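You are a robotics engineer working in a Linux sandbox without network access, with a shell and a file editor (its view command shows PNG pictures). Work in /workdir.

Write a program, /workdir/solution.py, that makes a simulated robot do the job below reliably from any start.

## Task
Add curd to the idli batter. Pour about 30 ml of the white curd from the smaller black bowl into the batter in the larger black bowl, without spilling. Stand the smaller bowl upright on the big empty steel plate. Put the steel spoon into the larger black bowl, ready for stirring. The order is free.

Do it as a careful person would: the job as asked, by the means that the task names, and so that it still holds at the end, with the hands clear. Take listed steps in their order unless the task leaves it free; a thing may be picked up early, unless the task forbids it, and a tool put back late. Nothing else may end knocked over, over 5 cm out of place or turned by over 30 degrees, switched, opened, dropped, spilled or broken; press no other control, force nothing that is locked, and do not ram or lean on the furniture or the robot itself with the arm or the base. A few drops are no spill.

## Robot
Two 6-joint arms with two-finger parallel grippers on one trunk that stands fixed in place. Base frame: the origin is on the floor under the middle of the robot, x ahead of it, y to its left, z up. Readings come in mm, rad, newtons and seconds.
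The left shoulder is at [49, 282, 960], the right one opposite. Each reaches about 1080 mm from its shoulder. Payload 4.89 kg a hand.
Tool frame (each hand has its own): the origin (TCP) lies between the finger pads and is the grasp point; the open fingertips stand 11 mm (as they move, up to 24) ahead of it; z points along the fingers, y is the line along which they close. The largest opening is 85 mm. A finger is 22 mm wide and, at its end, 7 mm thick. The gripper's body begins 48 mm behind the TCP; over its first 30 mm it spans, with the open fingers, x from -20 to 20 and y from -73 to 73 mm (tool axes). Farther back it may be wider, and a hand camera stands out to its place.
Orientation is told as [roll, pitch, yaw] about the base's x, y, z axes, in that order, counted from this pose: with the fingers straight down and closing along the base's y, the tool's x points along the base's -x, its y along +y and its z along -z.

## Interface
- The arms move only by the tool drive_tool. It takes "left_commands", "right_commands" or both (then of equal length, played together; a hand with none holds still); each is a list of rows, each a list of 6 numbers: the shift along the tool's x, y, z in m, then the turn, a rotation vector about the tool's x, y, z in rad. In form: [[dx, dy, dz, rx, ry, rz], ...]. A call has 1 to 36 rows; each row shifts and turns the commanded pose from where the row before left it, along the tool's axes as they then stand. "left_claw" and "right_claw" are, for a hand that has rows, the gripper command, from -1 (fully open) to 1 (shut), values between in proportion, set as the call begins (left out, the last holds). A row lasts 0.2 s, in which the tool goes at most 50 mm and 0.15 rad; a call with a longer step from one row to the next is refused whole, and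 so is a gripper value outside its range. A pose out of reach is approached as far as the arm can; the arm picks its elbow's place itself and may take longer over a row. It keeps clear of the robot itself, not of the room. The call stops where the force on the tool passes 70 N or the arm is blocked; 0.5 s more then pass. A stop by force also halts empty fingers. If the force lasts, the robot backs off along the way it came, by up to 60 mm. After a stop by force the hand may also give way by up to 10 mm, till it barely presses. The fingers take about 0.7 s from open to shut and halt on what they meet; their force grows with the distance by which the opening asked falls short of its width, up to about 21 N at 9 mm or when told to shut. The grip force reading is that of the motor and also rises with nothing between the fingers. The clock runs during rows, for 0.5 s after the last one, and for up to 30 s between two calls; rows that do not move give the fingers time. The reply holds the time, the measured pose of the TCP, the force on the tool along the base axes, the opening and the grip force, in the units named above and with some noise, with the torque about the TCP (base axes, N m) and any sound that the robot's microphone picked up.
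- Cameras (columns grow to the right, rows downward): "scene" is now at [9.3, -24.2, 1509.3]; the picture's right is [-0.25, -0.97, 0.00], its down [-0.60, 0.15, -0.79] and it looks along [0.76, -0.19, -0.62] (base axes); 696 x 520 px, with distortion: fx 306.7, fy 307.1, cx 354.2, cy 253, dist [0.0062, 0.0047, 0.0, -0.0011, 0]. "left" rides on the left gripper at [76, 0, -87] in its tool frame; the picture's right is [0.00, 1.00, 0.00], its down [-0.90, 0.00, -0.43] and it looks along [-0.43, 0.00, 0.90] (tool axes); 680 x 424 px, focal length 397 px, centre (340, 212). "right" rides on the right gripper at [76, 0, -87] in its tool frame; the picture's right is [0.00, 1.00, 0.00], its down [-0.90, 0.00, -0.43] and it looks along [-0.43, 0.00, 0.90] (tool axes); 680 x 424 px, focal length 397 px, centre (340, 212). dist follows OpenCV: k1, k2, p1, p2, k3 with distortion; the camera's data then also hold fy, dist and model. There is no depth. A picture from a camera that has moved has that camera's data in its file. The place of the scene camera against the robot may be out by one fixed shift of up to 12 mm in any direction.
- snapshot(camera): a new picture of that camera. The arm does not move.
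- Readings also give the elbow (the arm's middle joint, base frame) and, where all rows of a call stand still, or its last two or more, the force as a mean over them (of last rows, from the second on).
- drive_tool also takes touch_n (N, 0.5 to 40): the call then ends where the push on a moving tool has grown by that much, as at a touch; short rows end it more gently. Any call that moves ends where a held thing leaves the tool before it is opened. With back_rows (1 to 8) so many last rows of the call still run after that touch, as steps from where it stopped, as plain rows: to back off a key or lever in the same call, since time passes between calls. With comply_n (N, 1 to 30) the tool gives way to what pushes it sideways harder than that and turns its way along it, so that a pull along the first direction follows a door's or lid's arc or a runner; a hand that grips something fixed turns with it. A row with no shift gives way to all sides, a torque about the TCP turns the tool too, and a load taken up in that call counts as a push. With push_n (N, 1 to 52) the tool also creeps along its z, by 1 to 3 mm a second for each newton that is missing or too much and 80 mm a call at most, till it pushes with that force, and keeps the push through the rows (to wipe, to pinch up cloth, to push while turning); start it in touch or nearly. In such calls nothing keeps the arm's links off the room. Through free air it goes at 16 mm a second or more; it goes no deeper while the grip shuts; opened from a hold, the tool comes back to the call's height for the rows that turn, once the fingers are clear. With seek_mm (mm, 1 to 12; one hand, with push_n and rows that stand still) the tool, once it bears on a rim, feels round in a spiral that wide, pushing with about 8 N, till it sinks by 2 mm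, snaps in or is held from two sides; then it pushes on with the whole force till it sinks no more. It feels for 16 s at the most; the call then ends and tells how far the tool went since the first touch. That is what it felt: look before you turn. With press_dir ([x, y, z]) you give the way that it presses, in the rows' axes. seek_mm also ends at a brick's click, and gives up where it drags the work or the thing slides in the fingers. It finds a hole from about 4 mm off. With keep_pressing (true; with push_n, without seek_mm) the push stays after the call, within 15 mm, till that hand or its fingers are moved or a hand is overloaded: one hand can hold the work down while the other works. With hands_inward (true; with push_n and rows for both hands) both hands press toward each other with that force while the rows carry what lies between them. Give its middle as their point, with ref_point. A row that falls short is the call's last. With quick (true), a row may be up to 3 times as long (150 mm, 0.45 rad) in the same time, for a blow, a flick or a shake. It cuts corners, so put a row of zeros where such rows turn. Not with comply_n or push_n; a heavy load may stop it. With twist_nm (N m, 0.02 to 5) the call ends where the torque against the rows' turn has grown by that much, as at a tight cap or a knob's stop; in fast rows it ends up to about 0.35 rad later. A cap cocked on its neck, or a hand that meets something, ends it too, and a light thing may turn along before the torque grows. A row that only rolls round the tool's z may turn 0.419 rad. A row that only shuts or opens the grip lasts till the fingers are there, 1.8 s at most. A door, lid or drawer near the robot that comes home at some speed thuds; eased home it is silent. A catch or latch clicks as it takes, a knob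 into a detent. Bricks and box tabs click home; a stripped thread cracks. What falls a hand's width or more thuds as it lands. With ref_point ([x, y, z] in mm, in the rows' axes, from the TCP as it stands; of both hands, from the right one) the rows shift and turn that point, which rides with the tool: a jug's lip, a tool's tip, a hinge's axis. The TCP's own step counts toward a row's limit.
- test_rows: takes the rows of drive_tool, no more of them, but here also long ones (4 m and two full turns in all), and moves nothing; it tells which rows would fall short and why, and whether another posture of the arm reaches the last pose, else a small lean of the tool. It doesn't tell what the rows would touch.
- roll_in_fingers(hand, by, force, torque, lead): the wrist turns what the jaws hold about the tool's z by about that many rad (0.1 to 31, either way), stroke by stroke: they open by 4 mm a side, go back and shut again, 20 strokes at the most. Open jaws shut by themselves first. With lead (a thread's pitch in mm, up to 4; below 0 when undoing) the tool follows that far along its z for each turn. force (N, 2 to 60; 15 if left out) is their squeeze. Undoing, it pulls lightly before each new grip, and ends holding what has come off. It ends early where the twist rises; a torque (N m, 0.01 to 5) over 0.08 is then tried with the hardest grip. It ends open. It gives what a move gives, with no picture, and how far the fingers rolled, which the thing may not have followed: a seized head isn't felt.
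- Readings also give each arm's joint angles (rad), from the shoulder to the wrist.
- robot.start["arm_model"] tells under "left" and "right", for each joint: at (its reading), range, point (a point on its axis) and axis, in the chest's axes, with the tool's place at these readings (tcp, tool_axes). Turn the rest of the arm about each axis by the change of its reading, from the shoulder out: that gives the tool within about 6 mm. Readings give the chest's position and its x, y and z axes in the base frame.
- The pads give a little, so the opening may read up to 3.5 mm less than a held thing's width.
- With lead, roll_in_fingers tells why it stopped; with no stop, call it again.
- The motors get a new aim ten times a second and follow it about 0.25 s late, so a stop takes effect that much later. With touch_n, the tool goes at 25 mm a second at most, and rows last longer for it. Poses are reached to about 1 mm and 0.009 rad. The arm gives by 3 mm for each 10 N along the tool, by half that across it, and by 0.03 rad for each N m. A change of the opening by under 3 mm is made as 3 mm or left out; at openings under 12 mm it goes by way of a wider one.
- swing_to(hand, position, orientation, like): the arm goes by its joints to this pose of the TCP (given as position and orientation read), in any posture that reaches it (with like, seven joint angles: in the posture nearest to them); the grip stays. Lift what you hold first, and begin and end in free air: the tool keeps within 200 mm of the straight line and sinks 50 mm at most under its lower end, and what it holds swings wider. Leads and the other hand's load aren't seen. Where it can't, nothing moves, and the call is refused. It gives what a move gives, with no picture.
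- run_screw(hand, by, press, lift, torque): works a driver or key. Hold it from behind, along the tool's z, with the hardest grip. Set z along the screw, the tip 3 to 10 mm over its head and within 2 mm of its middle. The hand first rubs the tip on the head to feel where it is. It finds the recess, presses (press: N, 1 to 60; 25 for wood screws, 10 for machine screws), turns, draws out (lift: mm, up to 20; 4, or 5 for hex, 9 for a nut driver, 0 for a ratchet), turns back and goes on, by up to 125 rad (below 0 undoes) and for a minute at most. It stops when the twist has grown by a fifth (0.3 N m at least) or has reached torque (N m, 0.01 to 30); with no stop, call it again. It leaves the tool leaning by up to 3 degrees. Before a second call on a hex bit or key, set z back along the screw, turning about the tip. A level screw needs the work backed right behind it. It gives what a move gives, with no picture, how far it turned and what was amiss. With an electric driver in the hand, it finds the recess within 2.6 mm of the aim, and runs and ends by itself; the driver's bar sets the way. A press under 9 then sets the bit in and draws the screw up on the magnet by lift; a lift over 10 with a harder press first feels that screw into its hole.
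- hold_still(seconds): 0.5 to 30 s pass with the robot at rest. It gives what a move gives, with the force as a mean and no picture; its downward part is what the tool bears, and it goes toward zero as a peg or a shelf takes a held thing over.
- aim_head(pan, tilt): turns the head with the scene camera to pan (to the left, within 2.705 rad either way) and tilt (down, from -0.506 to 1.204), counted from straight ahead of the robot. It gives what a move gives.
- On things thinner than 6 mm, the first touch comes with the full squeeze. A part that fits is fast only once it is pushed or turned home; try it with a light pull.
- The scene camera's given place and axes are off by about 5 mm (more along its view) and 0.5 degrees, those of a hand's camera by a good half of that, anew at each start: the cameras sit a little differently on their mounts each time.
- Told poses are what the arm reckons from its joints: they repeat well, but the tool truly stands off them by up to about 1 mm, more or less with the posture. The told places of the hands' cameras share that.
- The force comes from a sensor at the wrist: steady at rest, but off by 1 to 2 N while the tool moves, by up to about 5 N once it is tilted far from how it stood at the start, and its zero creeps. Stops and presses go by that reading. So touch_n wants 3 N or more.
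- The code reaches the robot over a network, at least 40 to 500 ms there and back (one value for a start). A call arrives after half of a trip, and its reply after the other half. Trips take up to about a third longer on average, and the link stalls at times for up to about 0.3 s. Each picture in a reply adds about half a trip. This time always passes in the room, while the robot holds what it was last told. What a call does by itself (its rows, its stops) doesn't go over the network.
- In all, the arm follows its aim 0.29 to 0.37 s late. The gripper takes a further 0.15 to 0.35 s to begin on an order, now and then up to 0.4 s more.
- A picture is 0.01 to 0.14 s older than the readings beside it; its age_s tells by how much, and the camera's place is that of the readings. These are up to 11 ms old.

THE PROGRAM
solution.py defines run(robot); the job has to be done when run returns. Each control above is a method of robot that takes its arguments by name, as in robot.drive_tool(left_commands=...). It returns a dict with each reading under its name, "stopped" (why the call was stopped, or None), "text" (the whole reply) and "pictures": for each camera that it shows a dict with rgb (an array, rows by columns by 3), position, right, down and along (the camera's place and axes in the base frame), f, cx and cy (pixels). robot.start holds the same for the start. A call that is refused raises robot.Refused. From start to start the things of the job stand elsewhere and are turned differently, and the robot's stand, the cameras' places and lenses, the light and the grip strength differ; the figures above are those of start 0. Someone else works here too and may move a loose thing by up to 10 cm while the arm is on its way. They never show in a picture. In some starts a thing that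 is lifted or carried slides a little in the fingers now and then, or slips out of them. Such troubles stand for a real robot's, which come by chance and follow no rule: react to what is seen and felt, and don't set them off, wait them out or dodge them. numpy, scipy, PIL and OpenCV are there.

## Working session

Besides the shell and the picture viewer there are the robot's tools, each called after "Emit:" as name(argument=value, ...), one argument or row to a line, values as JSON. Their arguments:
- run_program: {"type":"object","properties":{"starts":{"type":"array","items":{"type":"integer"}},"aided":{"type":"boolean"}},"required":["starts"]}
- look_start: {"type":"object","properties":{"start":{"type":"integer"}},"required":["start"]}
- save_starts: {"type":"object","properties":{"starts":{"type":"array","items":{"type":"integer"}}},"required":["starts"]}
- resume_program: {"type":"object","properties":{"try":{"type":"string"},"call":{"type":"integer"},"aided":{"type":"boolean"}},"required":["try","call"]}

Start 0 reads:
t: 0.0
left_position: [546.2, 246.9, 1181.0]
left_orientation: [0.0, 0.0, 0.0]
left_contact_force: [0.0, 0.0, 0.0]
left_wrist_torque: [0.0, 0.0, 0.0]
left_gripper_width: 85.1
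left_grasp_force: 0.0
left_joint angles: [0.08, 0.019, 0.0, 1.456, 1.475, 1.571, 0.08]
left_elbow: [67.0, 412.1, 1384.9]
right_position: [444.0, -168.2, 1216.5]
right_orientation: [0.0, -0.001, -0.002]
right_contact_force: [0.0, 0.0, 0.0]
right_wrist_torque: [0.0, 0.0, 0.0]
right_gripper_width: 85.1
right_grasp_force: 0.1
right_joint angles: [0.284, -0.108, 0.0, 1.484, 1.377, 1.571, 0.284]
right_elbow: [14.0, -425.9, 1383.1]
chest position: [-0.1, 0.1, 960.1]
chest axes: [[1.0, 0.0, 0.0], [0.0, 1.0, 0.0], [0.0, 0.0, 1.0]]
head pan, tilt: [-0.248, 0.667]
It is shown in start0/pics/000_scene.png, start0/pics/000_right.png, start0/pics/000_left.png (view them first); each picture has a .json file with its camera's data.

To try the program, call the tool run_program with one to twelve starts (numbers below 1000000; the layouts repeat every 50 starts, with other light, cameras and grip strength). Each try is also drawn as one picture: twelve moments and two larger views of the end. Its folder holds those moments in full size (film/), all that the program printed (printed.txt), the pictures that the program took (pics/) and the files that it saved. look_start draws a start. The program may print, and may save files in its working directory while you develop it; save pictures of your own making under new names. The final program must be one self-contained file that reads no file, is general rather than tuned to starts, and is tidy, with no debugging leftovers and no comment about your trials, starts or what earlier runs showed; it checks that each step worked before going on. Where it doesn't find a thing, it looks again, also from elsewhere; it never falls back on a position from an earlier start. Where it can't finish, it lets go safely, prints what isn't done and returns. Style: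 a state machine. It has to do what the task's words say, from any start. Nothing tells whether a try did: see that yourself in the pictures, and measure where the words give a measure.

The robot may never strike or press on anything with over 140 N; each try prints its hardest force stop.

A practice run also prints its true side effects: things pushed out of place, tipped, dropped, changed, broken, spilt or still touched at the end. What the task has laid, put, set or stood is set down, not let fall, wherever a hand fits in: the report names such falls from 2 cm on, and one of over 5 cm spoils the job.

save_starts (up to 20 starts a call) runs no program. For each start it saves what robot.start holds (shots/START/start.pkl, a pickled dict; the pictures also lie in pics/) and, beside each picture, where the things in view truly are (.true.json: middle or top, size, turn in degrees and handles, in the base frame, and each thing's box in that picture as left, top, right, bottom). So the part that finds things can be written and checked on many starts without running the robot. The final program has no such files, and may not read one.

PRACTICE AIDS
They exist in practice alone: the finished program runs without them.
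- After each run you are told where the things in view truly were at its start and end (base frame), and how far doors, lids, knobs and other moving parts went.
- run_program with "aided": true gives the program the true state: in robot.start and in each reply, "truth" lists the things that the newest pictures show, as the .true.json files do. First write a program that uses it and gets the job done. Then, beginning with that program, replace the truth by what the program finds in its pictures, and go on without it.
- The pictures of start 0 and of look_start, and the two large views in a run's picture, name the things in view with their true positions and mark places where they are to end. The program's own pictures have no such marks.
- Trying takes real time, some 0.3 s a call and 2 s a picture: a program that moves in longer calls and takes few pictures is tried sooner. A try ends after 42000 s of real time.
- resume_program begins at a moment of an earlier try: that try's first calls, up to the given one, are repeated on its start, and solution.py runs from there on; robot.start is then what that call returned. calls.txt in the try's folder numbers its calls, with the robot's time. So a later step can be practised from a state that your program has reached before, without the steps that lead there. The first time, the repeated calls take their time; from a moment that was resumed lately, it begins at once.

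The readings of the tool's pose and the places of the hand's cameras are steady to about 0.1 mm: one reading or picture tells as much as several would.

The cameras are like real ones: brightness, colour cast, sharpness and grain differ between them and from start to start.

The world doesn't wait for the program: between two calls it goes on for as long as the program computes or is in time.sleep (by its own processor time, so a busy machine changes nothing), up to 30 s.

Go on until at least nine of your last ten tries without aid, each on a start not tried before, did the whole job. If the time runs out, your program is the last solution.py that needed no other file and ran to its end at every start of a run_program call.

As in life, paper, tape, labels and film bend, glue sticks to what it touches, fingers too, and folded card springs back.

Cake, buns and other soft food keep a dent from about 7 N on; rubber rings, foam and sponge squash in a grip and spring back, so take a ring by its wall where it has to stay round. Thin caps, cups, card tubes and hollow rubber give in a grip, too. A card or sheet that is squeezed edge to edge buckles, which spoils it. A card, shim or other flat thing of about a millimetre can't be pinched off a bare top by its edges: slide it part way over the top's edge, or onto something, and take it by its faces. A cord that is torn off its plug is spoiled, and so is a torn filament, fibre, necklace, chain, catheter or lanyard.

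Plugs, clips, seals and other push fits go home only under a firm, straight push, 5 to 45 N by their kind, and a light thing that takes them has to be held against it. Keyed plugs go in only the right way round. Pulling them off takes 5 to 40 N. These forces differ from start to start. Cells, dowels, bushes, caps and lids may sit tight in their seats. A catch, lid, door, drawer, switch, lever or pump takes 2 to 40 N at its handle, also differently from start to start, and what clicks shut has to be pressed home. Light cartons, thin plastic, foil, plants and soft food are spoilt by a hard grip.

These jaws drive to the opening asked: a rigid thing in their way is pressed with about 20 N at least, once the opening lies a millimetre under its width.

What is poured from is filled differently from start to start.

```bash
cd /workdir; ls -laR . | head -50; cat start0/pics/*.json; nproc; free -g; python3 -c "import numpy, scipy, cv2, PIL; print(numpy.__version__, scipy.__version__, cv2.__version__, PIL.__version__)"
```

```text
.:
total 16
drwxr-xr-x  4 agent agent 4096 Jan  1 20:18 .
drwxr-xr-x 22 root  root  4096 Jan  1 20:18 ..
drwxr-xr-x  2 agent agent 4096 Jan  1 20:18 pics
drwxr-xr-x  3 agent agent 4096 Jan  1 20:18 start0

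./pics:
total 8
drwxr-xr-x 2 agent agent 4096 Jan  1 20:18 .
drwxr-xr-x 4 agent agent 4096 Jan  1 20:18 ..

./start0:
total 12
drwxr-xr-x 3 agent agent 4096 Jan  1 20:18 .
drwxr-xr-x 4 agent agent 4096 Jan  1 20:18 ..
drwxr-xr-x 2 agent agent 4096 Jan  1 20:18 pics

./start0/pics:
total 1528
drwxr-xr-x 2 agent agent   4096 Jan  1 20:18 .
drwxr-xr-x 3 agent agent   4096 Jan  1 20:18 ..
-rw-r--r-- 1 agent agent    189 Jan  1  1970 000_left.json
-rw-r--r-- 1 agent agent 439848 Jan  1  1970 000_left.png
-rw-r--r-- 1 agent agent    195 Jan  1  1970 000_right.json
-rw-r--r-- 1 agent agent 482760 Jan  1  1970 000_right.png
-rw-r--r-- 1 agent agent    269 Jan  1  1970 000_scene.json
-rw-r--r-- 1 agent agent 617182 Jan  1  1970 000_scene.png
{"position": [469.6, 247.5, 1267.1], "right": [0.0007, 1.0, 0.0003], "down": [0.903, -0.0008, 0.4295], "along": [0.4295, -0.0, -0.903], "f": 397.1, "cx": 340.0, "cy": 212.0, "age_s": 0.017}{"position": [367.5, -168.9, 1302.0], "right": [0.0018, 1.0, 0.0005], "down": [0.9024, -0.0018, 0.4308], "along": [0.4308, -0.0003, -0.9024], "f": 397.1, "cx": 340.0, "cy": 212.0, "age_s": 0.023}{"position": [9.3, -24.2, 1509.3], "right": [-0.2457, -0.9693, 0.0], "down": [-0.5999, 0.1521, -0.7855], "along": [0.7614, -0.193, -0.6189], "f": 306.7, "cx": 354.2, "cy": 253.0, "fy": 307.1, "dist": [0.0062, 0.0047, 0.0, -0.0011, 0], "model": "radial", "age_s": 0.031}2
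               total        used        free      shared  buff/cache   available
Mem:               3           0           3           0           0           3
Swap:              0           0           0
2.3.5 1.16.1 4.12.0 12.3.0
```

View /workdir/start0/pics/000_scene.png

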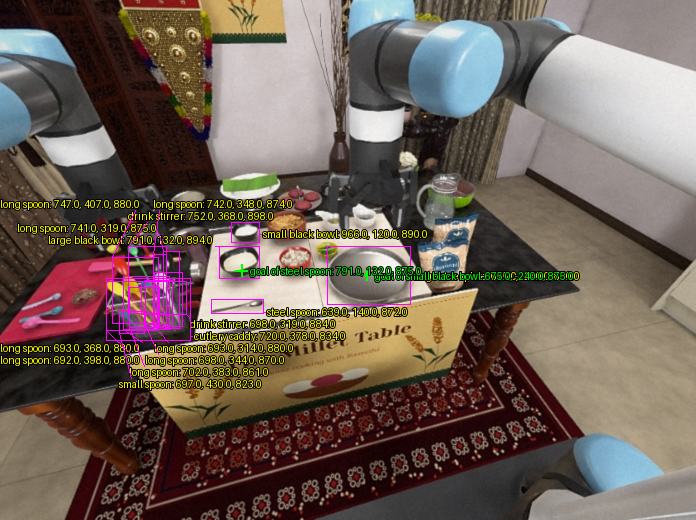

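View /workdir/start0/pics/000_right.png

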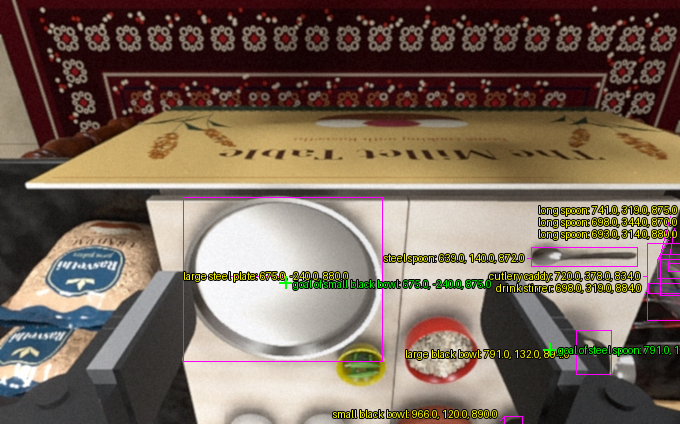

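View /workdir/start0/pics/000_left.png

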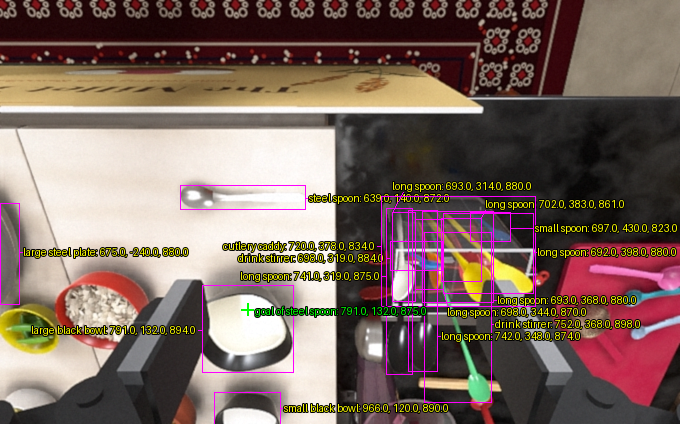

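Emit:
save_starts(
  starts=[0,1,2,3,4,5,6,7,8,9,10,11,12,13,14,15,16,17,18,19],
)

```text
shots/0: start.pkl, pics/000_scene.true.json, pics/000_right.true.json, pics/000_left.true.json
shots/1: start.pkl, pics/000_scene.true.json, pics/000_right.true.json, pics/000_left.true.json
shots/2: start.pkl, pics/000_scene.true.json, pics/000_right.true.json, pics/000_left.true.json
shots/3: start.pkl, pics/000_scene.true.json, pics/000_right.true.json, pics/000_left.true.json
shots/4: start.pkl, pics/000_scene.true.json, pics/000_right.true.json, pics/000_left.true.json
shots/5: start.pkl, pics/000_scene.true.json, pics/000_right.true.json, pics/000_left.true.json
shots/6: start.pkl, pics/000_scene.true.json, pics/000_right.true.json, pics/000_left.true.json
shots/7: start.pkl, pics/000_scene.true.json, pics/000_right.true.json, pics/000_left.true.json
shots/8: start.pkl, pics/000_scene.true.json, pics/000_right.true.json, pics/000_left.true.json
shots/9: start.pkl, pics/000_scene.true.json, pics/000_right.true.json, pics/000_left.true.json
shots/10: start.pkl, pics/000_scene.true.json, pics/000_right.true.json, pics/000_left.true.json
shots/11: start.pkl, pics/000_scene.true.json, pics/000_right.true.json, pics/000_left.true.json
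shots/12: start.pkl, pics/000_scene.true.json, pics/000_right.true.json, pics/000_left.true.json
shots/13: start.pkl, pics/000_scene.true.json, pics/000_right.true.json, pics/000_left.true.json
shots/14: start.pkl, pics/000_scene.true.json, pics/000_right.true.json, pics/000_left.true.json
shots/15: start.pkl, pics/000_scene.true.json, pics/000_right.true.json, pics/000_left.true.json
shots/16: start.pkl, pics/000_scene.true.json, pics/000_right.true.json, pics/000_left.true.json
shots/17: start.pkl, pics/000_scene.true.json, pics/000_right.true.json, pics/000_left.true.json
shots/18: start.pkl, pics/000_scene.true.json, pics/000_right.true.json, pics/000_left.true.json
shots/19: start.pkl, pics/000_scene.true.json, pics/000_right.true.json, pics/000_left.true.json
```

```bash
cd /workdir; ls shots/0 shots/0/pics; cat shots/0/pics/000_scene.true.json; echo; python3 -c "
import pickle,pprint
d=pickle.load(open('shots/0/start.pkl','rb'))
for k,v in d.items():
    if k=='pictures':
        for c,p in v.items(): print(c,{kk:(vv if kk!='rgb' else vv.shape) for kk,vv in p.items()})
    else: print(k, end=': '); pprint.pprint(v, width=200)
"
```

```text
shots/0:
pics
start.pkl

shots/0/pics:
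000_left.json
000_left.png
000_left.true.json
000_right.json
000_right.png
000_right.true.json
000_scene.json
000_scene.png
000_scene.true.json
{"time_s": 0.0, "things": [{"name": "small black bowl", "centre": [966.0, 120.0, 890.0], "size": [90.0, 89.0, 44.0], "yaw": -7.0, "tilt": 0, "foot_top_z": [868.0, 912.0], "box": [231, 222, 259, 242]}, {"name": "large black bowl", "centre": [791.0, 132.0, 894.0], "size": [112.0, 111.0, 51.0], "yaw": -72.0, "tilt": 0, "foot_top_z": [868.0, 919.0], "box": [219, 246, 259, 278]}, {"name": "large steel plate", "centre": [675.0, -240.0, 880.0], "size": [250.0, 246.0, 24.0], "yaw": -90.0, "tilt": 0, "foot_top_z": [868.0, 892.0], "box": [327, 246, 410, 304]}, {"name": "steel spoon", "centre": [639.0, 140.0, 872.0], "size": [135.0, 27.0, 7.0], "yaw": -91.0, "tilt": 0, "foot_top_z": [868.0, 875.0], "box": [211, 299, 263, 313]}, {"name": "long spoon", "centre": [693.0, 314.0, 880.0], "size": [234.0, 29.0, 8.0], "yaw": -142.0, "tilt": 99, "foot_top_z": [764.0, 997.0], "box": [154, 272, 182, 326]}, {"name": "drink stirrer", "centre": [698.0, 319.0, 884.0], "size": [262.0, 18.0, 6.0], "yaw": 179.0, "tilt": 114, "foot_top_z": [764.0, 1005.0], "box": [141, 281, 186, 314]}, {"name": "long spoon", "centre": [693.0, 368.0, 880.0], "size": [232.0, 29.0, 8.0], "yaw": 152.0, "tilt": 90, "foot_top_z": [763.0, 997.0], "box": [123, 276, 169, 329]}, {"name": "long spoon", "centre": [698.0, 344.0, 870.0], "size": [215.0, 29.0, 8.0], "yaw": -163.0, "tilt": 95, "foot_top_z": [762.0, 978.0], "box": [145, 280, 172, 324]}, {"name": "long spoon", "centre": [692.0, 398.0, 880.0], "size": [232.0, 29.0, 8.0], "yaw": 164.0, "tilt": 98, "foot_top_z": [764.0, 996.0], "box": [106, 281, 157, 330]}, {"name": "long spoon", "centre": [741.0, 319.0, 875.0], "size": [234.0, 29.0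, 8.0], "yaw": -21.0, "tilt": 68, "foot_top_z": [765.0, 984.0], "box": [163, 251, 179, 328]}, {"name": "drink stirrer", "centre": [752.0, 368.0, 898.0], "size": [266.0, 18.0, 6.0], "yaw": 11.0, "tilt": 85, "foot_top_z": [765.0, 1030.0], "box": [128, 246, 166, 313]}, {"name": "long spoon", "centre": [702.0, 383.0, 861.0], "size": [195.0, 29.0, 8.0], "yaw": -161.0, "tilt": 97, "foot_top_z": [763.0, 959.0], "box": [129, 287, 159, 327]}, {"name": "long spoon", "centre": [742.0, 348.0, 874.0], "size": [232.0, 29.0, 8.0], "yaw": -29.0, "tilt": 70, "foot_top_z": [763.0, 985.0], "box": [153, 254, 166, 329]}, {"name": "long spoon", "centre": [747.0, 407.0, 880.0], "size": [236.0, 29.0, 8.0], "yaw": 28.0, "tilt": 76, "foot_top_z": [764.0, 996.0], "box": [112, 257, 158, 323]}, {"name": "cutlery caddy", "centre": [720.0, 378.0, 834.0], "size": [146.0, 75.0, 148.0], "yaw": -90.0, "tilt": 0, "foot_top_z": [760.0, 908.0], "box": [106, 278, 190, 340]}, {"name": "small spoon", "centre": [697.0, 430.0, 823.0], "size": [118.0, 20.0, 6.0], "yaw": -179.0, "tilt": 99, "foot_top_z": [764.0, 882.0], "box": [119, 311, 144, 333]}]}
stopped: None
text: ('t: 0.0\n'
 'left_position: [546.2, 246.9, 1181.0]\n'
 'left_orientation: [0.0, 0.0, 0.0]\n'
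 'left_contact_force: [0.0, 0.0, 0.0]\n'
 'left_wrist_torque: [0.0, 0.0, 0.0]\n'
 'left_gripper_width: 85.1\n'
 'left_grasp_force: 0.0\n'
 'left_joint angles: [0.08, 0.019, 0.0, 1.456, 1.475, 1.571, 0.08]\n'
 'left_elbow: [67.0, 412.1, 1384.9]\n'
 'right_position: [444.0, -168.2, 1216.5]\n'
 'right_orientation: [0.0, -0.001, -0.002]\n'
 'right_contact_force: [0.0, 0.0, 0.0]\n'
 'right_wrist_torque: [0.0, 0.0, 0.0]\n'
 'right_gripper_width: 85.1\n'
 'right_grasp_force: 0.1\n'
 'right_joint angles: [0.284, -0.108, 0.0, 1.484, 1.377, 1.571, 0.284]\n'
 'right_elbow: [14.0, -425.9, 1383.1]\n'
 'chest position: [-0.1, 0.1, 960.1]\n'
 'chest axes: [[1.0, 0.0, 0.0], [0.0, 1.0, 0.0], [0.0, 0.0, 1.0]]\n'
 'head pan, tilt: [-0.248, 0.667]')
t: 0.0
left_position: [546.2, 246.9, 1181.0]
left_orientation: [0.0, 0.0, 0.0]
left_contact_force: [0.0, 0.0, 0.0]
left_wrist_torque: [0.0, 0.0, 0.0]
left_gripper_width: 85.1
left_grasp_force: 0.0
left_joint angles: [0.08, 0.019, 0.0, 1.456, 1.475, 1.571, 0.08]
left_elbow: [67.0, 412.1, 1384.9]
right_position: [444.0, -168.2, 1216.5]
right_orientation: [0.0, -0.001, -0.002]
right_contact_force: [0.0, 0.0, 0.0]
right_wrist_torque: [0.0, 0.0, 0.0]
right_gripper_width: 85.1
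right_grasp_force: 0.1
right_joint angles: [0.284, -0.108, 0.0, 1.484, 1.377, 1.571, 0.284]
right_elbow: [14.0, -425.9, 1383.1]
chest position: [-0.1, 0.1, 960.1]
chest axes: [[1.0, 0.0, 0.0], [0.0, 1.0, 0.0], [0.0, 0.0, 1.0]]
head pan, tilt: [-0.248, 0.667]
scene {'position': array([   9.3,  -24.2, 1509.3]), 'right': array([-0.2457, -0.9693,  0.    ]), 'down': array([-0.5999,  0.1521, -0.7855]), 'along': array([ 0.7614, -0.193 , -0.6189]), 'f': 306.7, 'cx': 354.2, 'cy': 253.0, 'fy': 307.1, 'dist': array([ 0.0062,  0.0047,  0.    , -0.0011,  0.    ]), 'model': 'radial', 'age_s': 0.031, 'rgb': (520, 696, 3)}
right {'position': array([ 367.5, -168.9, 1302. ]), 'right': array([1.8e-03, 1.0e+00, 5.0e-04]), 'down': array([ 0.9024, -0.0018,  0.4308]), 'along': array([ 4.308e-01, -3.000e-04, -9.024e-01]), 'f': 397.1, 'cx': 340.0, 'cy': 212.0, 'age_s': 0.023, 'rgb': (424, 680, 3)}
left {'position': array([ 469.6,  247.5, 1267.1]), 'right': array([7.e-04, 1.e+00, 3.e-04]), 'down': array([ 9.030e-01, -8.000e-04,  4.295e-01]), 'along': array([ 0.4295, -0.    , -0.903 ]), 'f': 397.1, 'cx': 340.0, 'cy': 212.0, 'age_s': 0.017, 'rgb': (424, 680, 3)}
arm_model: {'left': {'at': [0.07959, 0.01885, 0.0, 1.45491, 1.47393, 1.5708, 0.07976],
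          'axis': [[0.0, 0.0, -1.0], [0.0795, 0.9968, 0.0], [0.0, 0.0, 0.0], [0.0795, 0.9968, 0.0], [-0.0795, -0.9968, 0.0], [0.9968, -0.0795, 0.0001], [-0.0001, 0.0001, 1.0]],
          'point': [[60.0, 420.0, 0.0], [49.0, 282.4, 0.0], [49.0, 282.4, 0.0], [67.4, 412.4, 424.9], [456.4, 381.4, 462.9], [446.3, 254.8, 462.9], [546.0, 246.8, 362.9]],
          'range': [[-2.96706, 2.96706], [-1.65806, 1.95477], [0.0, 0.0], [0.03491, 2.86234], [-1.15192, 4.76475], [-2.96706, 2.96706], [-3.05433, 3.05433]],
          'slides': [False, False, False, False, False, False, False],
          'tcp': [546.0, 246.8, 220.8],
          'tool_axes': [[-1.0, -0.0002, -0.0001], [-0.0002, 1.0, -0.0001], [0.0001, -0.0001, -1.0]]},
 'right': {'at': [0.28431, -0.10751, 0.0, 1.48336, 1.37724, 1.57097, 0.28519],
           'axis': [[0.0, 0.0, 1.0], [-0.2805, 0.9599, 0.0], [0.0, 0.0, 0.0], [-0.2805, 0.9599, 0.0], [0.2805, -0.9599, 0.0], [-0.9599, -0.2805, -0.0013], [0.0013, 0.0002, -1.0]],
           'point': [[60.0, -420.0, 0.0], [21.3, -287.5, 0.0], [21.3, -287.5, 0.0], [14.3, -426.1, 422.5], [383.4, -318.2, 498.5], [347.8, -196.3, 498.5], [443.9, -168.2, 398.6]],
           'range': [[-2.96706, 2.96706], [-1.65806, 1.95477], [0.0, 0.0], [0.03491, 2.86234], [-1.15192, 4.76475], [-2.96706, 2.96706], [-3.05433, 3.05433]],
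           'slides': [False, False, False, False, False, False, False],
           'tcp': [444.1, -168.2, 256.6],
           'tool_axes': [[-1.0, 0.0009, -0.0013], [0.0009, 1.0, 0.0002], [0.0013, 0.0002, -1.0]]}}
```

```bash
cd /workdir; cat > summ.py <<'E'
import pickle,json,glob,sys,os
import numpy as np
for s in sorted(int(x) for x in os.listdir('shots')):
    d=pickle.load(open(f'shots/{s}/start.pkl','rb'))
    T={}
    for c in ['scene','left','right']:
        f=f'shots/{s}/pics/000_{c}.true.json'
        if os.path.exists(f):
            for t in json.load(open(f))['things']:
                T[t['name']]=t
    print(s, 'L',d['left_position'],'R',d['right_position'], d['head pan, tilt'], d['chest position'])
    for n in ['small black bowl','large black bowl','large steel plate','steel spoon','cutlery caddy']:
        t=T.get(n)
        print('    ',n, t and (t['centre'],t['size'],t['yaw'],t['foot_top_z']))
    print('    ', set(T)-{'small black bowl','large black bowl','large steel plate','steel spoon','cutlery caddy','long spoon','drink stirrer','small spoon'})
E
python3 summ.py
python3 -c "
from PIL import Image
W=Image.new('RGB',(696*2,520*2))
for i,s in enumerate([0,1,2,3]):
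    W.paste(Image.open(f'shots/{s}/pics/000_scene.png'),(696*(i%2),520*(i//2)))
W.save('m.png')
"
```

```text
0 L [546.2, 246.9, 1181.0] R [444.0, -168.2, 1216.5] [-0.248, 0.667] [-0.1, 0.1, 960.1]
     small black bowl ([966.0, 120.0, 890.0], [90.0, 89.0, 44.0], -7.0, [868.0, 912.0])
     large black bowl ([791.0, 132.0, 894.0], [112.0, 111.0, 51.0], -72.0, [868.0, 919.0])
     large steel plate ([675.0, -240.0, 880.0], [250.0, 246.0, 24.0], -90.0, [868.0, 892.0])
     steel spoon ([639.0, 140.0, 872.0], [135.0, 27.0, 7.0], -91.0, [868.0, 875.0])
     cutlery caddy ([720.0, 378.0, 834.0], [146.0, 75.0, 148.0], -90.0, [760.0, 908.0])
     set()
1 L [429.1, 201.6, 1243.6] R [531.7, -175.8, 1153.2] [-0.166, 0.67] [0.0, 0.2, 960.0]
     small black bowl ([885.0, 233.0, 890.0], [90.0, 89.0, 44.0], -86.0, [868.0, 912.0])
     large black bowl ([768.0, 157.0, 894.0], [112.0, 111.0, 51.0], 1.0, [868.0, 919.0])
     large steel plate ([625.0, -190.0, 880.0], [250.0, 246.0, 24.0], -90.0, [868.0, 892.0])
     steel spoon ([609.0, 135.0, 872.0], [135.0, 27.0, 7.0], 79.0, [868.0, 875.0])
     cutlery caddy None
     {'red bowl', 'green chilli', 'dal pouch', 'yellow dish'}
2 L [542.2, 475.7, 1218.8] R [463.9, -100.4, 1165.3] [0.14, 0.693] [0.1, -0.1, 960.1]
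     small black bowl ([858.0, 278.0, 890.0], [90.0, 89.0, 44.0], 54.0, [868.0, 912.0])
     large black bowl ([704.0, 252.0, 894.0], [112.0, 111.0, 51.0], -98.0, [868.0, 919.0])
     large steel plate ([575.0, -140.0, 880.0], [250.0, 246.0, 24.0], -90.0, [868.0, 892.0])
     steel spoon ([520.0, 165.0, 871.0], [135.0, 27.0, 7.0], 14.0, [867.0, 876.0])
     cutlery caddy None
     {'green chilli'}
3 L [497.4, 258.7, 1185.1] R [537.5, -159.8, 1160.7] [-0.239, 0.74] [0.0, 0.0, 959.8]
     small black bowl ([835.0, 233.0, 890.0], [90.0, 89.0, 44.0], -86.0, [868.0, 912.0])
     large black bowl ([688.0, 183.0, 894.0], [112.0, 111.0, 51.0], -119.0, [868.0, 919.0])
     large steel plate ([575.0, -190.0, 880.0], [250.0, 246.0, 24.0], -90.0, [868.0, 892.0])
     steel spoon ([559.0, 23.0, 872.0], [135.0, 27.0, 7.0], -88.0, [868.0, 875.0])
     cutlery caddy None
     {'green chilli', 'yellow dish'}
4 L [484.3, 381.7, 1214.2] R [461.7, -109.3, 1210.1] [-0.093, 0.621] [-0.0, 0.1, 960.0]
     small black bowl ([885.0, 283.0, 890.0], [90.0, 89.0, 44.0], -86.0, [868.0, 912.0])
     large black bowl ([738.0, 247.0, 894.0], [112.0, 111.0, 51.0], 53.0, [868.0, 919.0])
     large steel plate ([625.0, -140.0, 880.0], [250.0, 246.0, 24.0], -90.0, [868.0, 892.0])
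     steel spoon ([608.0, 240.0, 872.0], [135.0, 27.0, 7.0], -73.0, [868.0, 875.0])
     cutlery caddy None
     {'green chilli'}
5 L [480.5, 288.1, 1198.0] R [453.4, -138.3, 1188.5] [-0.066, 0.934] [-0.1, 0.1, 959.9]
     small black bowl ([896.0, 209.0, 890.0], [90.0, 89.0, 44.0], -100.0, [868.0, 912.0])
     large black bowl ([733.0, 165.0, 894.0], [112.0, 111.0, 51.0], 178.0, [868.0, 919.0])
     large steel plate ([625.0, -190.0, 880.0], [250.0, 246.0, 24.0], -90.0, [868.0, 892.0])
     steel spoon ([597.0, 236.0, 872.0], [135.0, 27.0, 7.0], -144.0, [868.0, 875.0])
     cutlery caddy None
     {'green chilli'}
6 L [474.8, 298.6, 1232.6] R [454.4, -135.5, 1198.4] [-0.211, 0.775] [0.1, 0.1, 960.0]
     small black bowl ([935.0, 233.0, 890.0], [90.0, 89.0, 44.0], -86.0, [868.0, 912.0])
     large black bowl ([762.0, 147.0, 894.0], [112.0, 111.0, 51.0], -177.0, [868.0, 919.0])
     large steel plate ([675.0, -190.0, 880.0], [250.0, 246.0, 24.0], -90.0, [868.0, 892.0])
     steel spoon ([613.0, 21.0, 872.0], [135.0, 27.0, 7.0], 87.0, [868.0, 875.0])
     cutlery caddy None
     set()
7 L [468.4, 308.2, 1231.1] R [560.1, -212.4, 1178.7] [-0.171, 0.881] [0.1, 0.1, 959.9]
     small black bowl ([878.0, 168.0, 890.0], [90.0, 89.0, 44.0], 82.0, [868.0, 912.0])
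     large black bowl ([730.0, 161.0, 894.0], [112.0, 111.0, 51.0], 169.0, [868.0, 919.0])
     large steel plate ([625.0, -190.0, 880.0], [250.0, 246.0, 24.0], -90.0, [868.0, 892.0])
     steel spoon ([568.0, 96.0, 872.0], [135.0, 27.0, 7.0], -160.0, [868.0, 875.0])
     cutlery caddy None
     {'green chilli', 'yellow dish'}
8 L [545.8, 460.5, 1208.9] R [382.8, -65.9, 1230.9] [-0.209, 0.949] [-0.1, -0.1, 960.0]
     small black bowl ([864.0, 274.0, 890.0], [90.0, 89.0, 44.0], 130.0, [868.0, 912.0])
     large black bowl ([694.0, 197.0, 894.0], [112.0, 111.0, 51.0], -13.0, [868.0, 919.0])
     large steel plate ([575.0, -140.0, 880.0], [250.0, 246.0, 24.0], -90.0, [868.0, 892.0])
     steel spoon ([548.0, 256.0, 872.0], [135.0, 27.0, 7.0], -61.0, [868.0, 875.0])
     cutlery caddy ([620.0, 478.0, 834.0], [146.0, 75.0, 148.0], -90.0, [760.0, 908.0])
     set()
9 L [516.6, 390.2, 1220.8] R [543.7, -133.9, 1151.5] [0.056, 0.656] [-0.1, 0.2, 960.0]
     small black bowl ([947.0, 246.0, 890.0], [90.0, 89.0, 44.0], -96.0, [868.0, 912.0])
     large black bowl ([792.0, 249.0, 894.0], [112.0, 111.0, 51.0], -83.0, [868.0, 919.0])
     large steel plate ([675.0, -140.0, 880.0], [250.0, 246.0, 24.0], -90.0, [868.0, 892.0])
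     steel spoon ([610.0, 277.0, 872.0], [135.0, 27.0, 7.0], -95.0, [868.0, 875.0])
     cutlery caddy None
     {'green chilli', 'yellow dish'}
10 L [476.8, 294.5, 1234.9] R [454.8, -133.8, 1236.0] [-0.127, 0.716] [-0.1, 0.1, 960.0]
     small black bowl ([835.0, 233.0, 890.0], [90.0, 89.0, 44.0], -86.0, [868.0, 912.0])
     large black bowl ([696.0, 160.0, 894.0], [112.0, 111.0, 51.0], 0.0, [868.0, 919.0])
     large steel plate ([575.0, -190.0, 880.0], [250.0, 246.0, 24.0], -90.0, [868.0, 892.0])
     steel spoon ([565.0, 263.0, 872.0], [135.0, 27.0, 7.0], 7.0, [868.0, 875.0])
     cutlery caddy None
     {'green chilli'}
11 L [487.2, 277.3, 1192.4] R [382.7, -62.1, 1206.8] [0.028, 0.866] [0.0, 0.0, 960.0]
     small black bowl ([785.0, 248.0, 890.0], [90.0, 89.0, 44.0], 2.0, [868.0, 912.0])
     large black bowl ([598.0, 120.0, 894.0], [112.0, 111.0, 51.0], -79.0, [868.0, 919.0])
     large steel plate ([625.0, -190.0, 880.0], [250.0, 246.0, 24.0], -90.0, [868.0, 892.0])
     steel spoon ([644.0, 237.0, 872.0], [135.0, 27.0, 7.0], 171.0, [868.0, 875.0])
     cutlery caddy ([670.0, 428.0, 834.0], [146.0, 75.0, 148.0], -90.0, [760.0, 908.0])
     set()
12 L [492.1, 268.2, 1190.5] R [555.2, -214.3, 1169.2] [-0.124, 0.621] [0.0, -0.2, 960.0]
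     small black bowl ([935.0, 233.0, 890.0], [90.0, 89.0, 44.0], -86.0, [868.0, 912.0])
     large black bowl ([781.0, 153.0, 894.0], [112.0, 111.0, 51.0], 65.0, [868.0, 919.0])
     large steel plate ([675.0, -190.0, 880.0], [250.0, 246.0, 24.0], -90.0, [868.0, 892.0])
     steel spoon ([648.0, 168.0, 872.0], [135.0, 27.0, 7.0], -119.0, [868.0, 875.0])
     cutlery caddy None
     {'green chilli'}
13 L [420.1, 222.1, 1251.1] R [544.4, -133.2, 1160.4] [-0.164, 0.606] [0.1, -0.1, 960.0]
     small black bowl ([950.0, 169.0, 890.0], [90.0, 89.0, 44.0], -73.0, [868.0, 912.0])
     large black bowl ([794.0, 205.0, 894.0], [112.0, 111.0, 51.0], -78.0, [868.0, 919.0])
     large steel plate ([675.0, -190.0, 880.0], [250.0, 246.0, 24.0], -90.0, [868.0, 892.0])
     steel spoon ([614.0, 181.0, 872.0], [135.0, 27.0, 7.0], 48.0, [868.0, 875.0])
     cutlery caddy None
     {'red bowl', 'green chilli', 'yellow dish'}
14 L [492.4, 268.4, 1248.9] R [540.0, -151.1, 1152.2] [0.089, 0.71] [0.0, 0.0, 960.1]
     small black bowl ([865.0, 163.0, 890.0], [90.0, 89.0, 44.0], 4.0, [868.0, 912.0])
     large black bowl ([674.0, 206.0, 894.0], [112.0, 111.0, 51.0], 92.0, [868.0, 919.0])
     large steel plate ([575.0, -190.0, 880.0], [250.0, 246.0, 24.0], -90.0, [868.0, 892.0])
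     steel spoon ([530.0, 225.0, 872.0], [135.0, 27.0, 7.0], -55.0, [868.0, 875.0])
     cutlery caddy None
     {'red bowl', 'green chilli', 'yellow dish'}
15 L [551.1, 347.9, 1169.9] R [385.5, -50.7, 1192.8] [-0.047, 0.59] [0.2, 0.0, 960.1]
     small black bowl ([961.0, 209.0, 890.0], [90.0, 89.0, 44.0], 7.0, [868.0, 912.0])
     large black bowl ([815.0, 213.0, 894.0], [112.0, 111.0, 51.0], 180.0, [868.0, 919.0])
     large steel plate ([675.0, -140.0, 880.0], [250.0, 246.0, 24.0], -90.0, [868.0, 892.0])
     steel spoon ([657.0, 270.0, 872.0], [135.0, 27.0, 7.0], -42.0, [868.0, 875.0])
     cutlery caddy ([720.0, 478.0, 834.0], [146.0, 75.0, 148.0], -90.0, [760.0, 908.0])
     set()
16 L [489.2, 274.5, 1251.5] R [521.4, -206.5, 1190.7] [-0.229, 0.569] [0.1, 0.1, 960.0]
     small black bowl ([823.0, 199.0, 890.0], [90.0, 89.0, 44.0], -78.0, [868.0, 912.0])
     large black bowl ([790.0, 72.0, 894.0], [112.0, 111.0, 51.0], -93.0, [868.0, 919.0])
     large steel plate ([625.0, -240.0, 880.0], [250.0, 246.0, 24.0], -90.0, [868.0, 892.0])
     steel spoon ([682.0, 147.0, 872.0], [135.0, 27.0, 7.0], -99.0, [868.0, 875.0])
     cutlery caddy None
     {'green chilli', 'yellow dish'}
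17 L [430.0, 359.5, 1251.7] R [376.2, -95.3, 1255.4] [0.115, 0.719] [0.0, 0.0, 960.3]
     small black bowl ([862.0, 239.0, 890.0], [90.0, 89.0, 44.0], -82.0, [868.0, 912.0])
     large black bowl ([700.0, 231.0, 894.0], [112.0, 111.0, 51.0], 156.0, [868.0, 919.0])
     large steel plate ([575.0, -140.0, 880.0], [250.0, 246.0, 24.0], -90.0, [868.0, 892.0])
     steel spoon ([512.0, 144.0, 872.0], [135.0, 27.0, 7.0], -114.0, [868.0, 875.0])
     cutlery caddy None
     set()
18 L [503.8, 322.8, 1181.5] R [445.9, -161.0, 1241.9] [-0.248, 0.888] [-0.1, 0.0, 960.0]
     small black bowl ([835.0, 183.0, 890.0], [90.0, 89.0, 44.0], -86.0, [868.0, 912.0])
     large black bowl ([714.0, 167.0, 894.0], [112.0, 111.0, 51.0], -175.0, [868.0, 919.0])
     large steel plate ([575.0, -240.0, 880.0], [250.0, 246.0, 24.0], -90.0, [868.0, 892.0])
     steel spoon ([539.0, 11.0, 872.0], [135.0, 27.0, 7.0], -166.0, [868.0, 875.0])
     cutlery caddy ([620.0, 378.0, 834.0], [146.0, 75.0, 148.0], -90.0, [760.0, 908.0])
     set()
19 L [473.8, 299.9, 1217.2] R [536.0, -165.5, 1167.6] [0.077, 0.883] [-0.0, 0.1, 960.0]
     small black bowl ([913.0, 162.0, 890.0], [90.0, 89.0, 44.0], 91.0, [868.0, 912.0])
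     large black bowl ([790.0, 122.0, 894.0], [112.0, 111.0, 51.0], -93.0, [868.0, 919.0])
     large steel plate ([625.0, -190.0, 880.0], [250.0, 246.0, 24.0], -90.0, [868.0, 892.0])
     steel spoon ([607.0, 115.0, 872.0], [135.0, 27.0, 7.0], -14.0, [868.0, 875.0])
     cutlery caddy None
     {'green chilli', 'yellow dish'}
```

View /workdir/m.png

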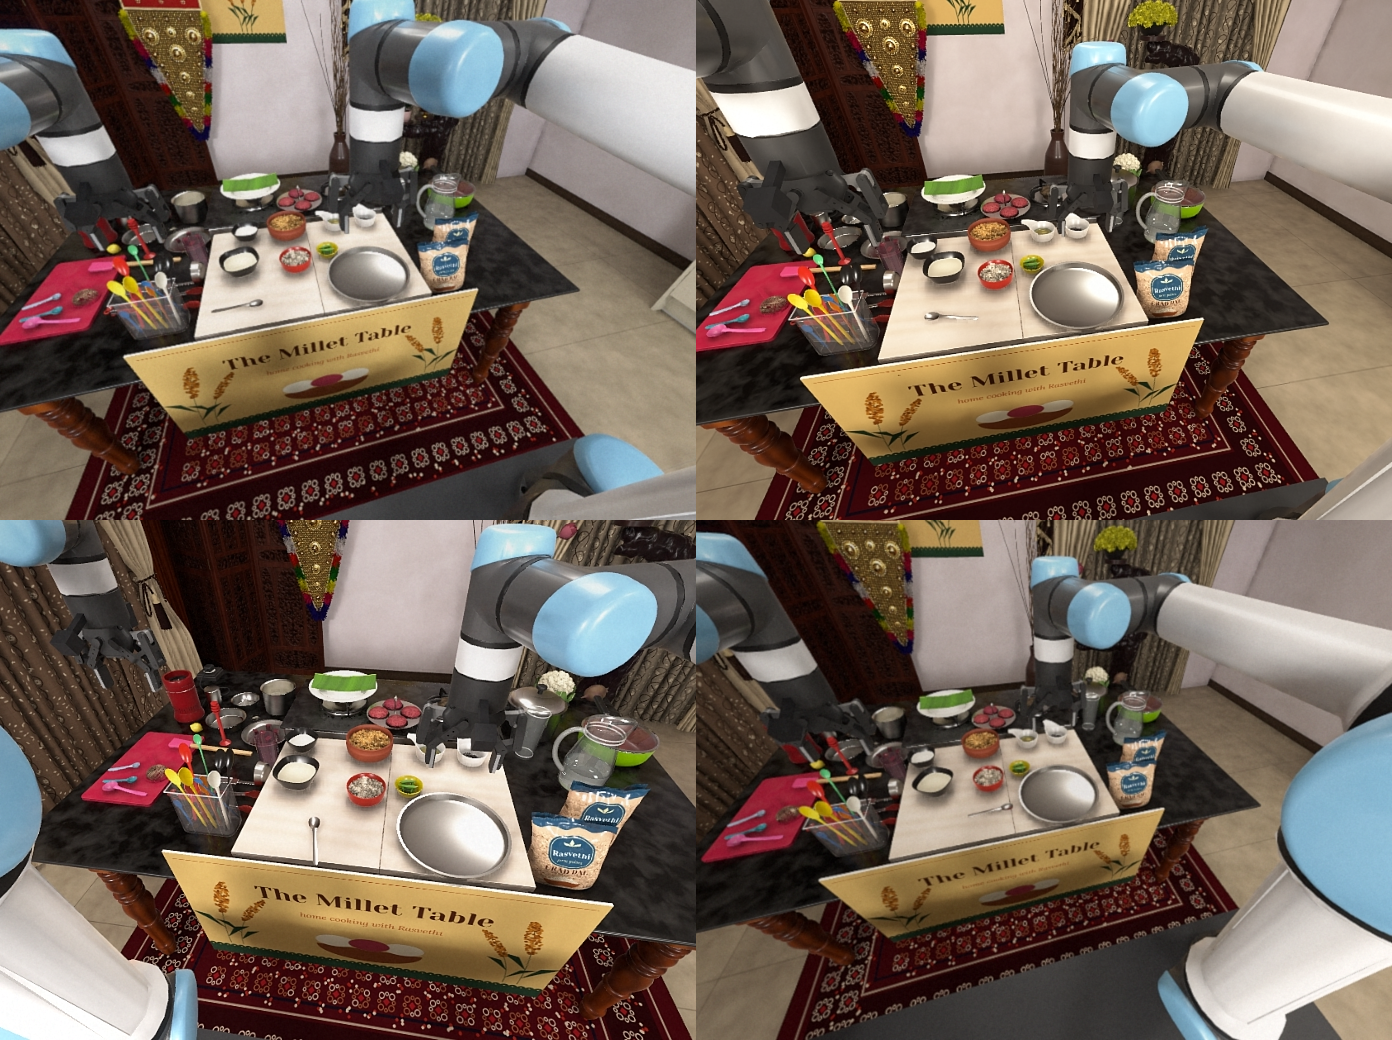

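```bash
cd /workdir; mkdir -p dev; cat > dev/base.py <<'E'
import numpy as np, cv2, pickle, time
from scipy.spatial.transform import Rotation as Rot
R0=np.diag([-1.,1.,-1.])
def R_of(rpy): return Rot.from_euler('xyz',rpy).as_matrix()@R0
def rpy_of(R): return Rot.from_matrix(R@R0).as_euler('xyz')
def rot(axis,a): 
    axis=np.array(axis,float); return Rot.from_rotvec(axis/np.linalg.norm(axis)*a).as_matrix()
CAM_P=np.array([76.,0,-87]); CAM_ALONG=np.array([-0.43,0,0.903])
class Arm:
    def __init__(s,robot,side):
        s.r=robot; s.side=side; s.last=robot.start; s.log=[]
    @property
    def p(s): return np.array(s.last[s.side+'_position'],float)
    @property
    def R(s): return R_of(s.last[s.side+'_orientation'])
    def rows(s,poses,step=40,turn=0.12):
        p,R=s.p,s.R; out=[]
        for q,Q in poses:
            rv=Rot.from_matrix(R.T@Q).as_rotvec()
            n=int(max(1,np.ceil(np.linalg.norm(q-p)/step),np.ceil(np.linalg.norm(rv)/turn)))
            d=(q-p)/n
            for i in range(n):
                out.append([*(R.T@d/1000),*(rv/n)]); R=R@Rot.from_rotvec(rv/n).as_matrix()
            p=q
        return [[float(x) for x in r] for r in out]
    def drive(s,rows,claw=None,**k):
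        a={s.side+'_commands':rows}
        if claw is not None: a[s.side+'_claw']=claw
        s.last=s.r.drive_tool(**a,**k); s.log.append(s.last); return s.last
    def go(s,q,Q=None,step=40,turn=0.12,**k):
        rows=s.rows([(np.array(q,float),s.R if Q is None else Q)],step,turn)
        while rows:
            s.drive(rows[:36],**k); rows=rows[36:]
        return s.last
    def look(s,target,dist,R,**k):
        return s.go(np.array(target)-R@(CAM_P+CAM_ALONG*dist),R,**k)
def truth(rep,name):
    for t in rep.get('truth',[]):
        if t['name']==name: return t
E
cat dev/base.py > solution.py; cat >> solution.py <<'E'
def run(robot):
    L=Arm(robot,'left')
    print(robot.start['truth'][:4] if isinstance(robot.start['truth'],list) else robot.start['truth'])
    s=np.array(truth(robot.start,'small black bowl')['centre']); b=np.array(truth(robot.start,'large black bowl')['centre'])
    sp=np.array(truth(robot.start,'steel spoon')['centre']); pl=np.array(truth(robot.start,'large steel plate')['centre'])
    r=L.look((s+b)/2,330,R_of([0,0,0])); print(r['text'], list(r['pictures']), r.keys())
    r=L.look(s,200,R_of([0,0,0])); print(L.p,rpy_of(L.R),r['stopped'])
    r=L.look(s,200,R_of([0,0.44,0])); print(L.p,rpy_of(L.R),r['stopped'])
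    r=L.look(s,220,R_of([0,-0.5,0])); print(L.p,rpy_of(L.R),r['stopped'])
    r=L.look(b,220,R_of([0,-0.5,0])); print(L.p,rpy_of(L.R),r['stopped'])
    r=L.look(b,200,R_of([0,0.44,0])); print(L.p,rpy_of(L.R),r['stopped'])
    r=L.look(sp,200,R_of([0,0.44,0])); print(L.p,rpy_of(L.R),r['stopped'])
    r=L.look(sp,220,R_of([0,-0.3,0])); print(L.p,rpy_of(L.R),r['stopped'])
    for i in range(4):
        r=robot.hold_still(seconds=2); print(r['left_contact_force'],r['left_wrist_torque'],r['t'])
    print(r['text'])
    print(robot.test_rows(left_commands=[[-0.5,0,0,0,0,0]]))
    r=robot.snapshot(camera='left'); print(r.keys(), r['text'])
    pickle.dump(L.log,open('log.pkl','wb'))
E
```

```text
(no output)
```

Emit:
run_program(
  starts=[0],
  aided=true,
)

```text
start 0: the program ran to its end; ended at 29 s after 14 calls; force stops 0; side effects: none; picture: runs/002_start0/film.png
truly, at the start (base frame, mm): small black bowl middle [966.0, 120.0, 890.0], turned -7.0 degrees; large black bowl middle [791.0, 132.0, 894.0], turned -72.0 degrees; large steel plate middle [675.0, -240.0, 880.0], turned -90.0 degrees; steel spoon middle [639.0, 140.0, 872.0], turned -91.0 degrees; long spoon middle [693.0, 314.0, 880.0], turned -142.0 degrees; drink stirrer middle [698.0, 319.0, 884.0], turned 179.0 degrees; long spoon middle [693.0, 368.0, 880.0], turned 152.0 degrees; long spoon middle [698.0, 344.0, 870.0], turned -163.0 degrees; long spoon middle [692.0, 398.0, 880.0], turned 164.0 degrees; long spoon middle [741.0, 319.0, 875.0], turned -21.0 degrees; drink stirrer middle [752.0, 368.0, 898.0], turned 11.0 degrees; long spoon middle [702.0, 383.0, 861.0], turned -161.0 degrees; long spoon middle [742.0, 348.0, 874.0], turned -29.0 degrees; long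 spoon middle [747.0, 407.0, 880.0], turned 28.0 degrees; cutlery caddy middle [720.0, 378.0, 834.0], turned -90.0 degrees; small spoon middle [697.0, 430.0, 823.0], turned -179.0 degrees
truly, at the end (base frame, mm): small black bowl middle [966.0, 120.0, 890.0], turned -7.0 degrees; large black bowl middle [791.0, 132.0, 894.0], turned -72.0 degrees; large steel plate middle [675.0, -240.0, 880.0], turned -90.0 degrees; steel spoon middle [639.0, 140.0, 872.0], turned -91.0 degrees; long spoon middle [693.0, 314.0, 880.0], turned -142.0 degrees; drink stirrer middle [698.0, 319.0, 884.0], turned 179.0 degrees; long spoon middle [698.0, 344.0, 870.0], turned -163.0 degrees; long spoon middle [741.0, 319.0, 875.0], turned -21.0 degrees; long spoon middle [693.0, 368.0, 880.0], turned 152.0 degrees; red bowl middle [775.0, -33.0, 888.0], turned -90.0 degrees; long spoon middle [742.0, 348.0, 874.0], turned -29.0 degrees; long spoon middle [702.0, 383.0, 861.0], turned -161.0 degrees; long spoon middle [692.0, 398.0, 880.0], turned 164.0 degrees; drink stirrer middle [752.0, 368.0, 898.0], turned 11.0 degrees; cutlery caddy middle [720.0, 378.0, 834.0], turned -90.0 degrees; long spoon middle [747.0, 407.0, 880.0], turned 28.0 degrees
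 at its end (1 is at the shoulder); short by 131.0 mm and 0.0 rad; no clear posture reaches the last pose from here)', 'truth': [{'name': 'small black bowl', 'centre': [966.0, 120.0, 890.0], 'size': [90.0, 89.0, 44.0], 'yaw': -7.0, 'tilt': 0, 'foot_top_z': [868.0, 912.0]}, {'name': 'large black bowl', 'centre': [791.0, 132.0, 894.0], 'size': [112.0, 111.0, 51.0], 'yaw': -72.0, 'tilt': 0, 'foot_top_z': [868.0, 919.0]}, {'name': 'large steel plate', 'centre': [675.0, -240.0, 880.0], 'size': [250.0, 246.0, 24.0], 'yaw': -90.0, 'tilt': 0, 'foot_top_z': [868.0, 892.0]}, {'name': 'steel spoon', 'centre': [639.0, 140.0, 872.0], 'size': [135.0, 27.0, 7.0], 'yaw': -91.0, 'tilt': 0, 'foot_top_z': [868.0, 875.0]}, {'name': 'long spoon', 'centre': [693.0, 314.0, 880.0], 'size': [234.0, 29.0, 8.0], 'yaw': -142.0, 'tilt': 99, 'foot_top_z': [764.0, 997.0]}, {'name': 'drink stirrer', 'centre': [698.0, 319.0, 884.0], 'size': [262.0, 18.0, 6.0], 'yaw': 179.0, 'tilt': 114, 'foot_top_z': [764.0, 1005.0]}, {'name': 'long spoon', 'centre': [698.0, 344.0, 870.0], 'size': [215.0, 29.0, 8.0], 'yaw': -163.0, 'tilt': 95, 'foot_top_z': [762.0, 978.0]}, {'name': 'long spoon', 'centre': [741.0, 319.0, 875.0], 'size': [234.0, 29.0, 8.0], 'yaw': -21.0, 'tilt': 68, 'foot_top_z': [765.0, 984.0]}, {'name': 'long spoon', 'centre': [693.0, 368.0, 880.0], 'size': [232.0, 29.0, 8.0], 'yaw': 152.0, 'tilt': 90, 'foot_top_z': [763.0, 997.0]}, {'name': 'red bowl', 'centre': [775.0, -33.0, 888.0], 'size': [98.0, 96.0, 40.0], 'yaw': -90.0, 'tilt': 0, 'foot_top_z': [868.0, 908.0]}, {'name': 'long spoon', 'centre': [742.0, 348.0, 874.0], 'size': [232.0, 29.0, 8.0], 'yaw': -29.0, 'tilt': 70, 'foot_top_z': [763.0, 985.0]}, {'name': 'long spoon', 'centre': [702.0, 383.0, 861.0], 'size': [195.0, 29.0, 8.0], 'yaw': -161.0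, 'tilt': 97, 'foot_top_z': [763.0, 959.0]}, {'name': 'long spoon', 'centre': [692.0, 398.0, 880.0], 'size': [232.0, 29.0, 8.0], 'yaw': 164.0, 'tilt': 98, 'foot_top_z': [764.0, 996.0]}, {'name': 'drink stirrer', 'centre': [752.0, 368.0, 898.0], 'size': [266.0, 18.0, 6.0], 'yaw': 11.0, 'tilt': 85, 'foot_top_z': [765.0, 1030.0]}, {'name': 'cutlery caddy', 'centre': [720.0, 378.0, 834.0], 'size': [146.0, 75.0, 148.0], 'yaw': -90.0, 'tilt': 0, 'foot_top_z': [760.0, 908.0]}, {'name': 'long spoon', 'centre': [747.0, 407.0, 880.0], 'size': [236.0, 29.0, 8.0], 'yaw': 28.0, 'tilt': 76, 'foot_top_z': [764.0, 996.0]}], 'pictures': {}}
dict_keys(['stopped', 'text', 'taken', 'truth', 'pictures']) taken
```

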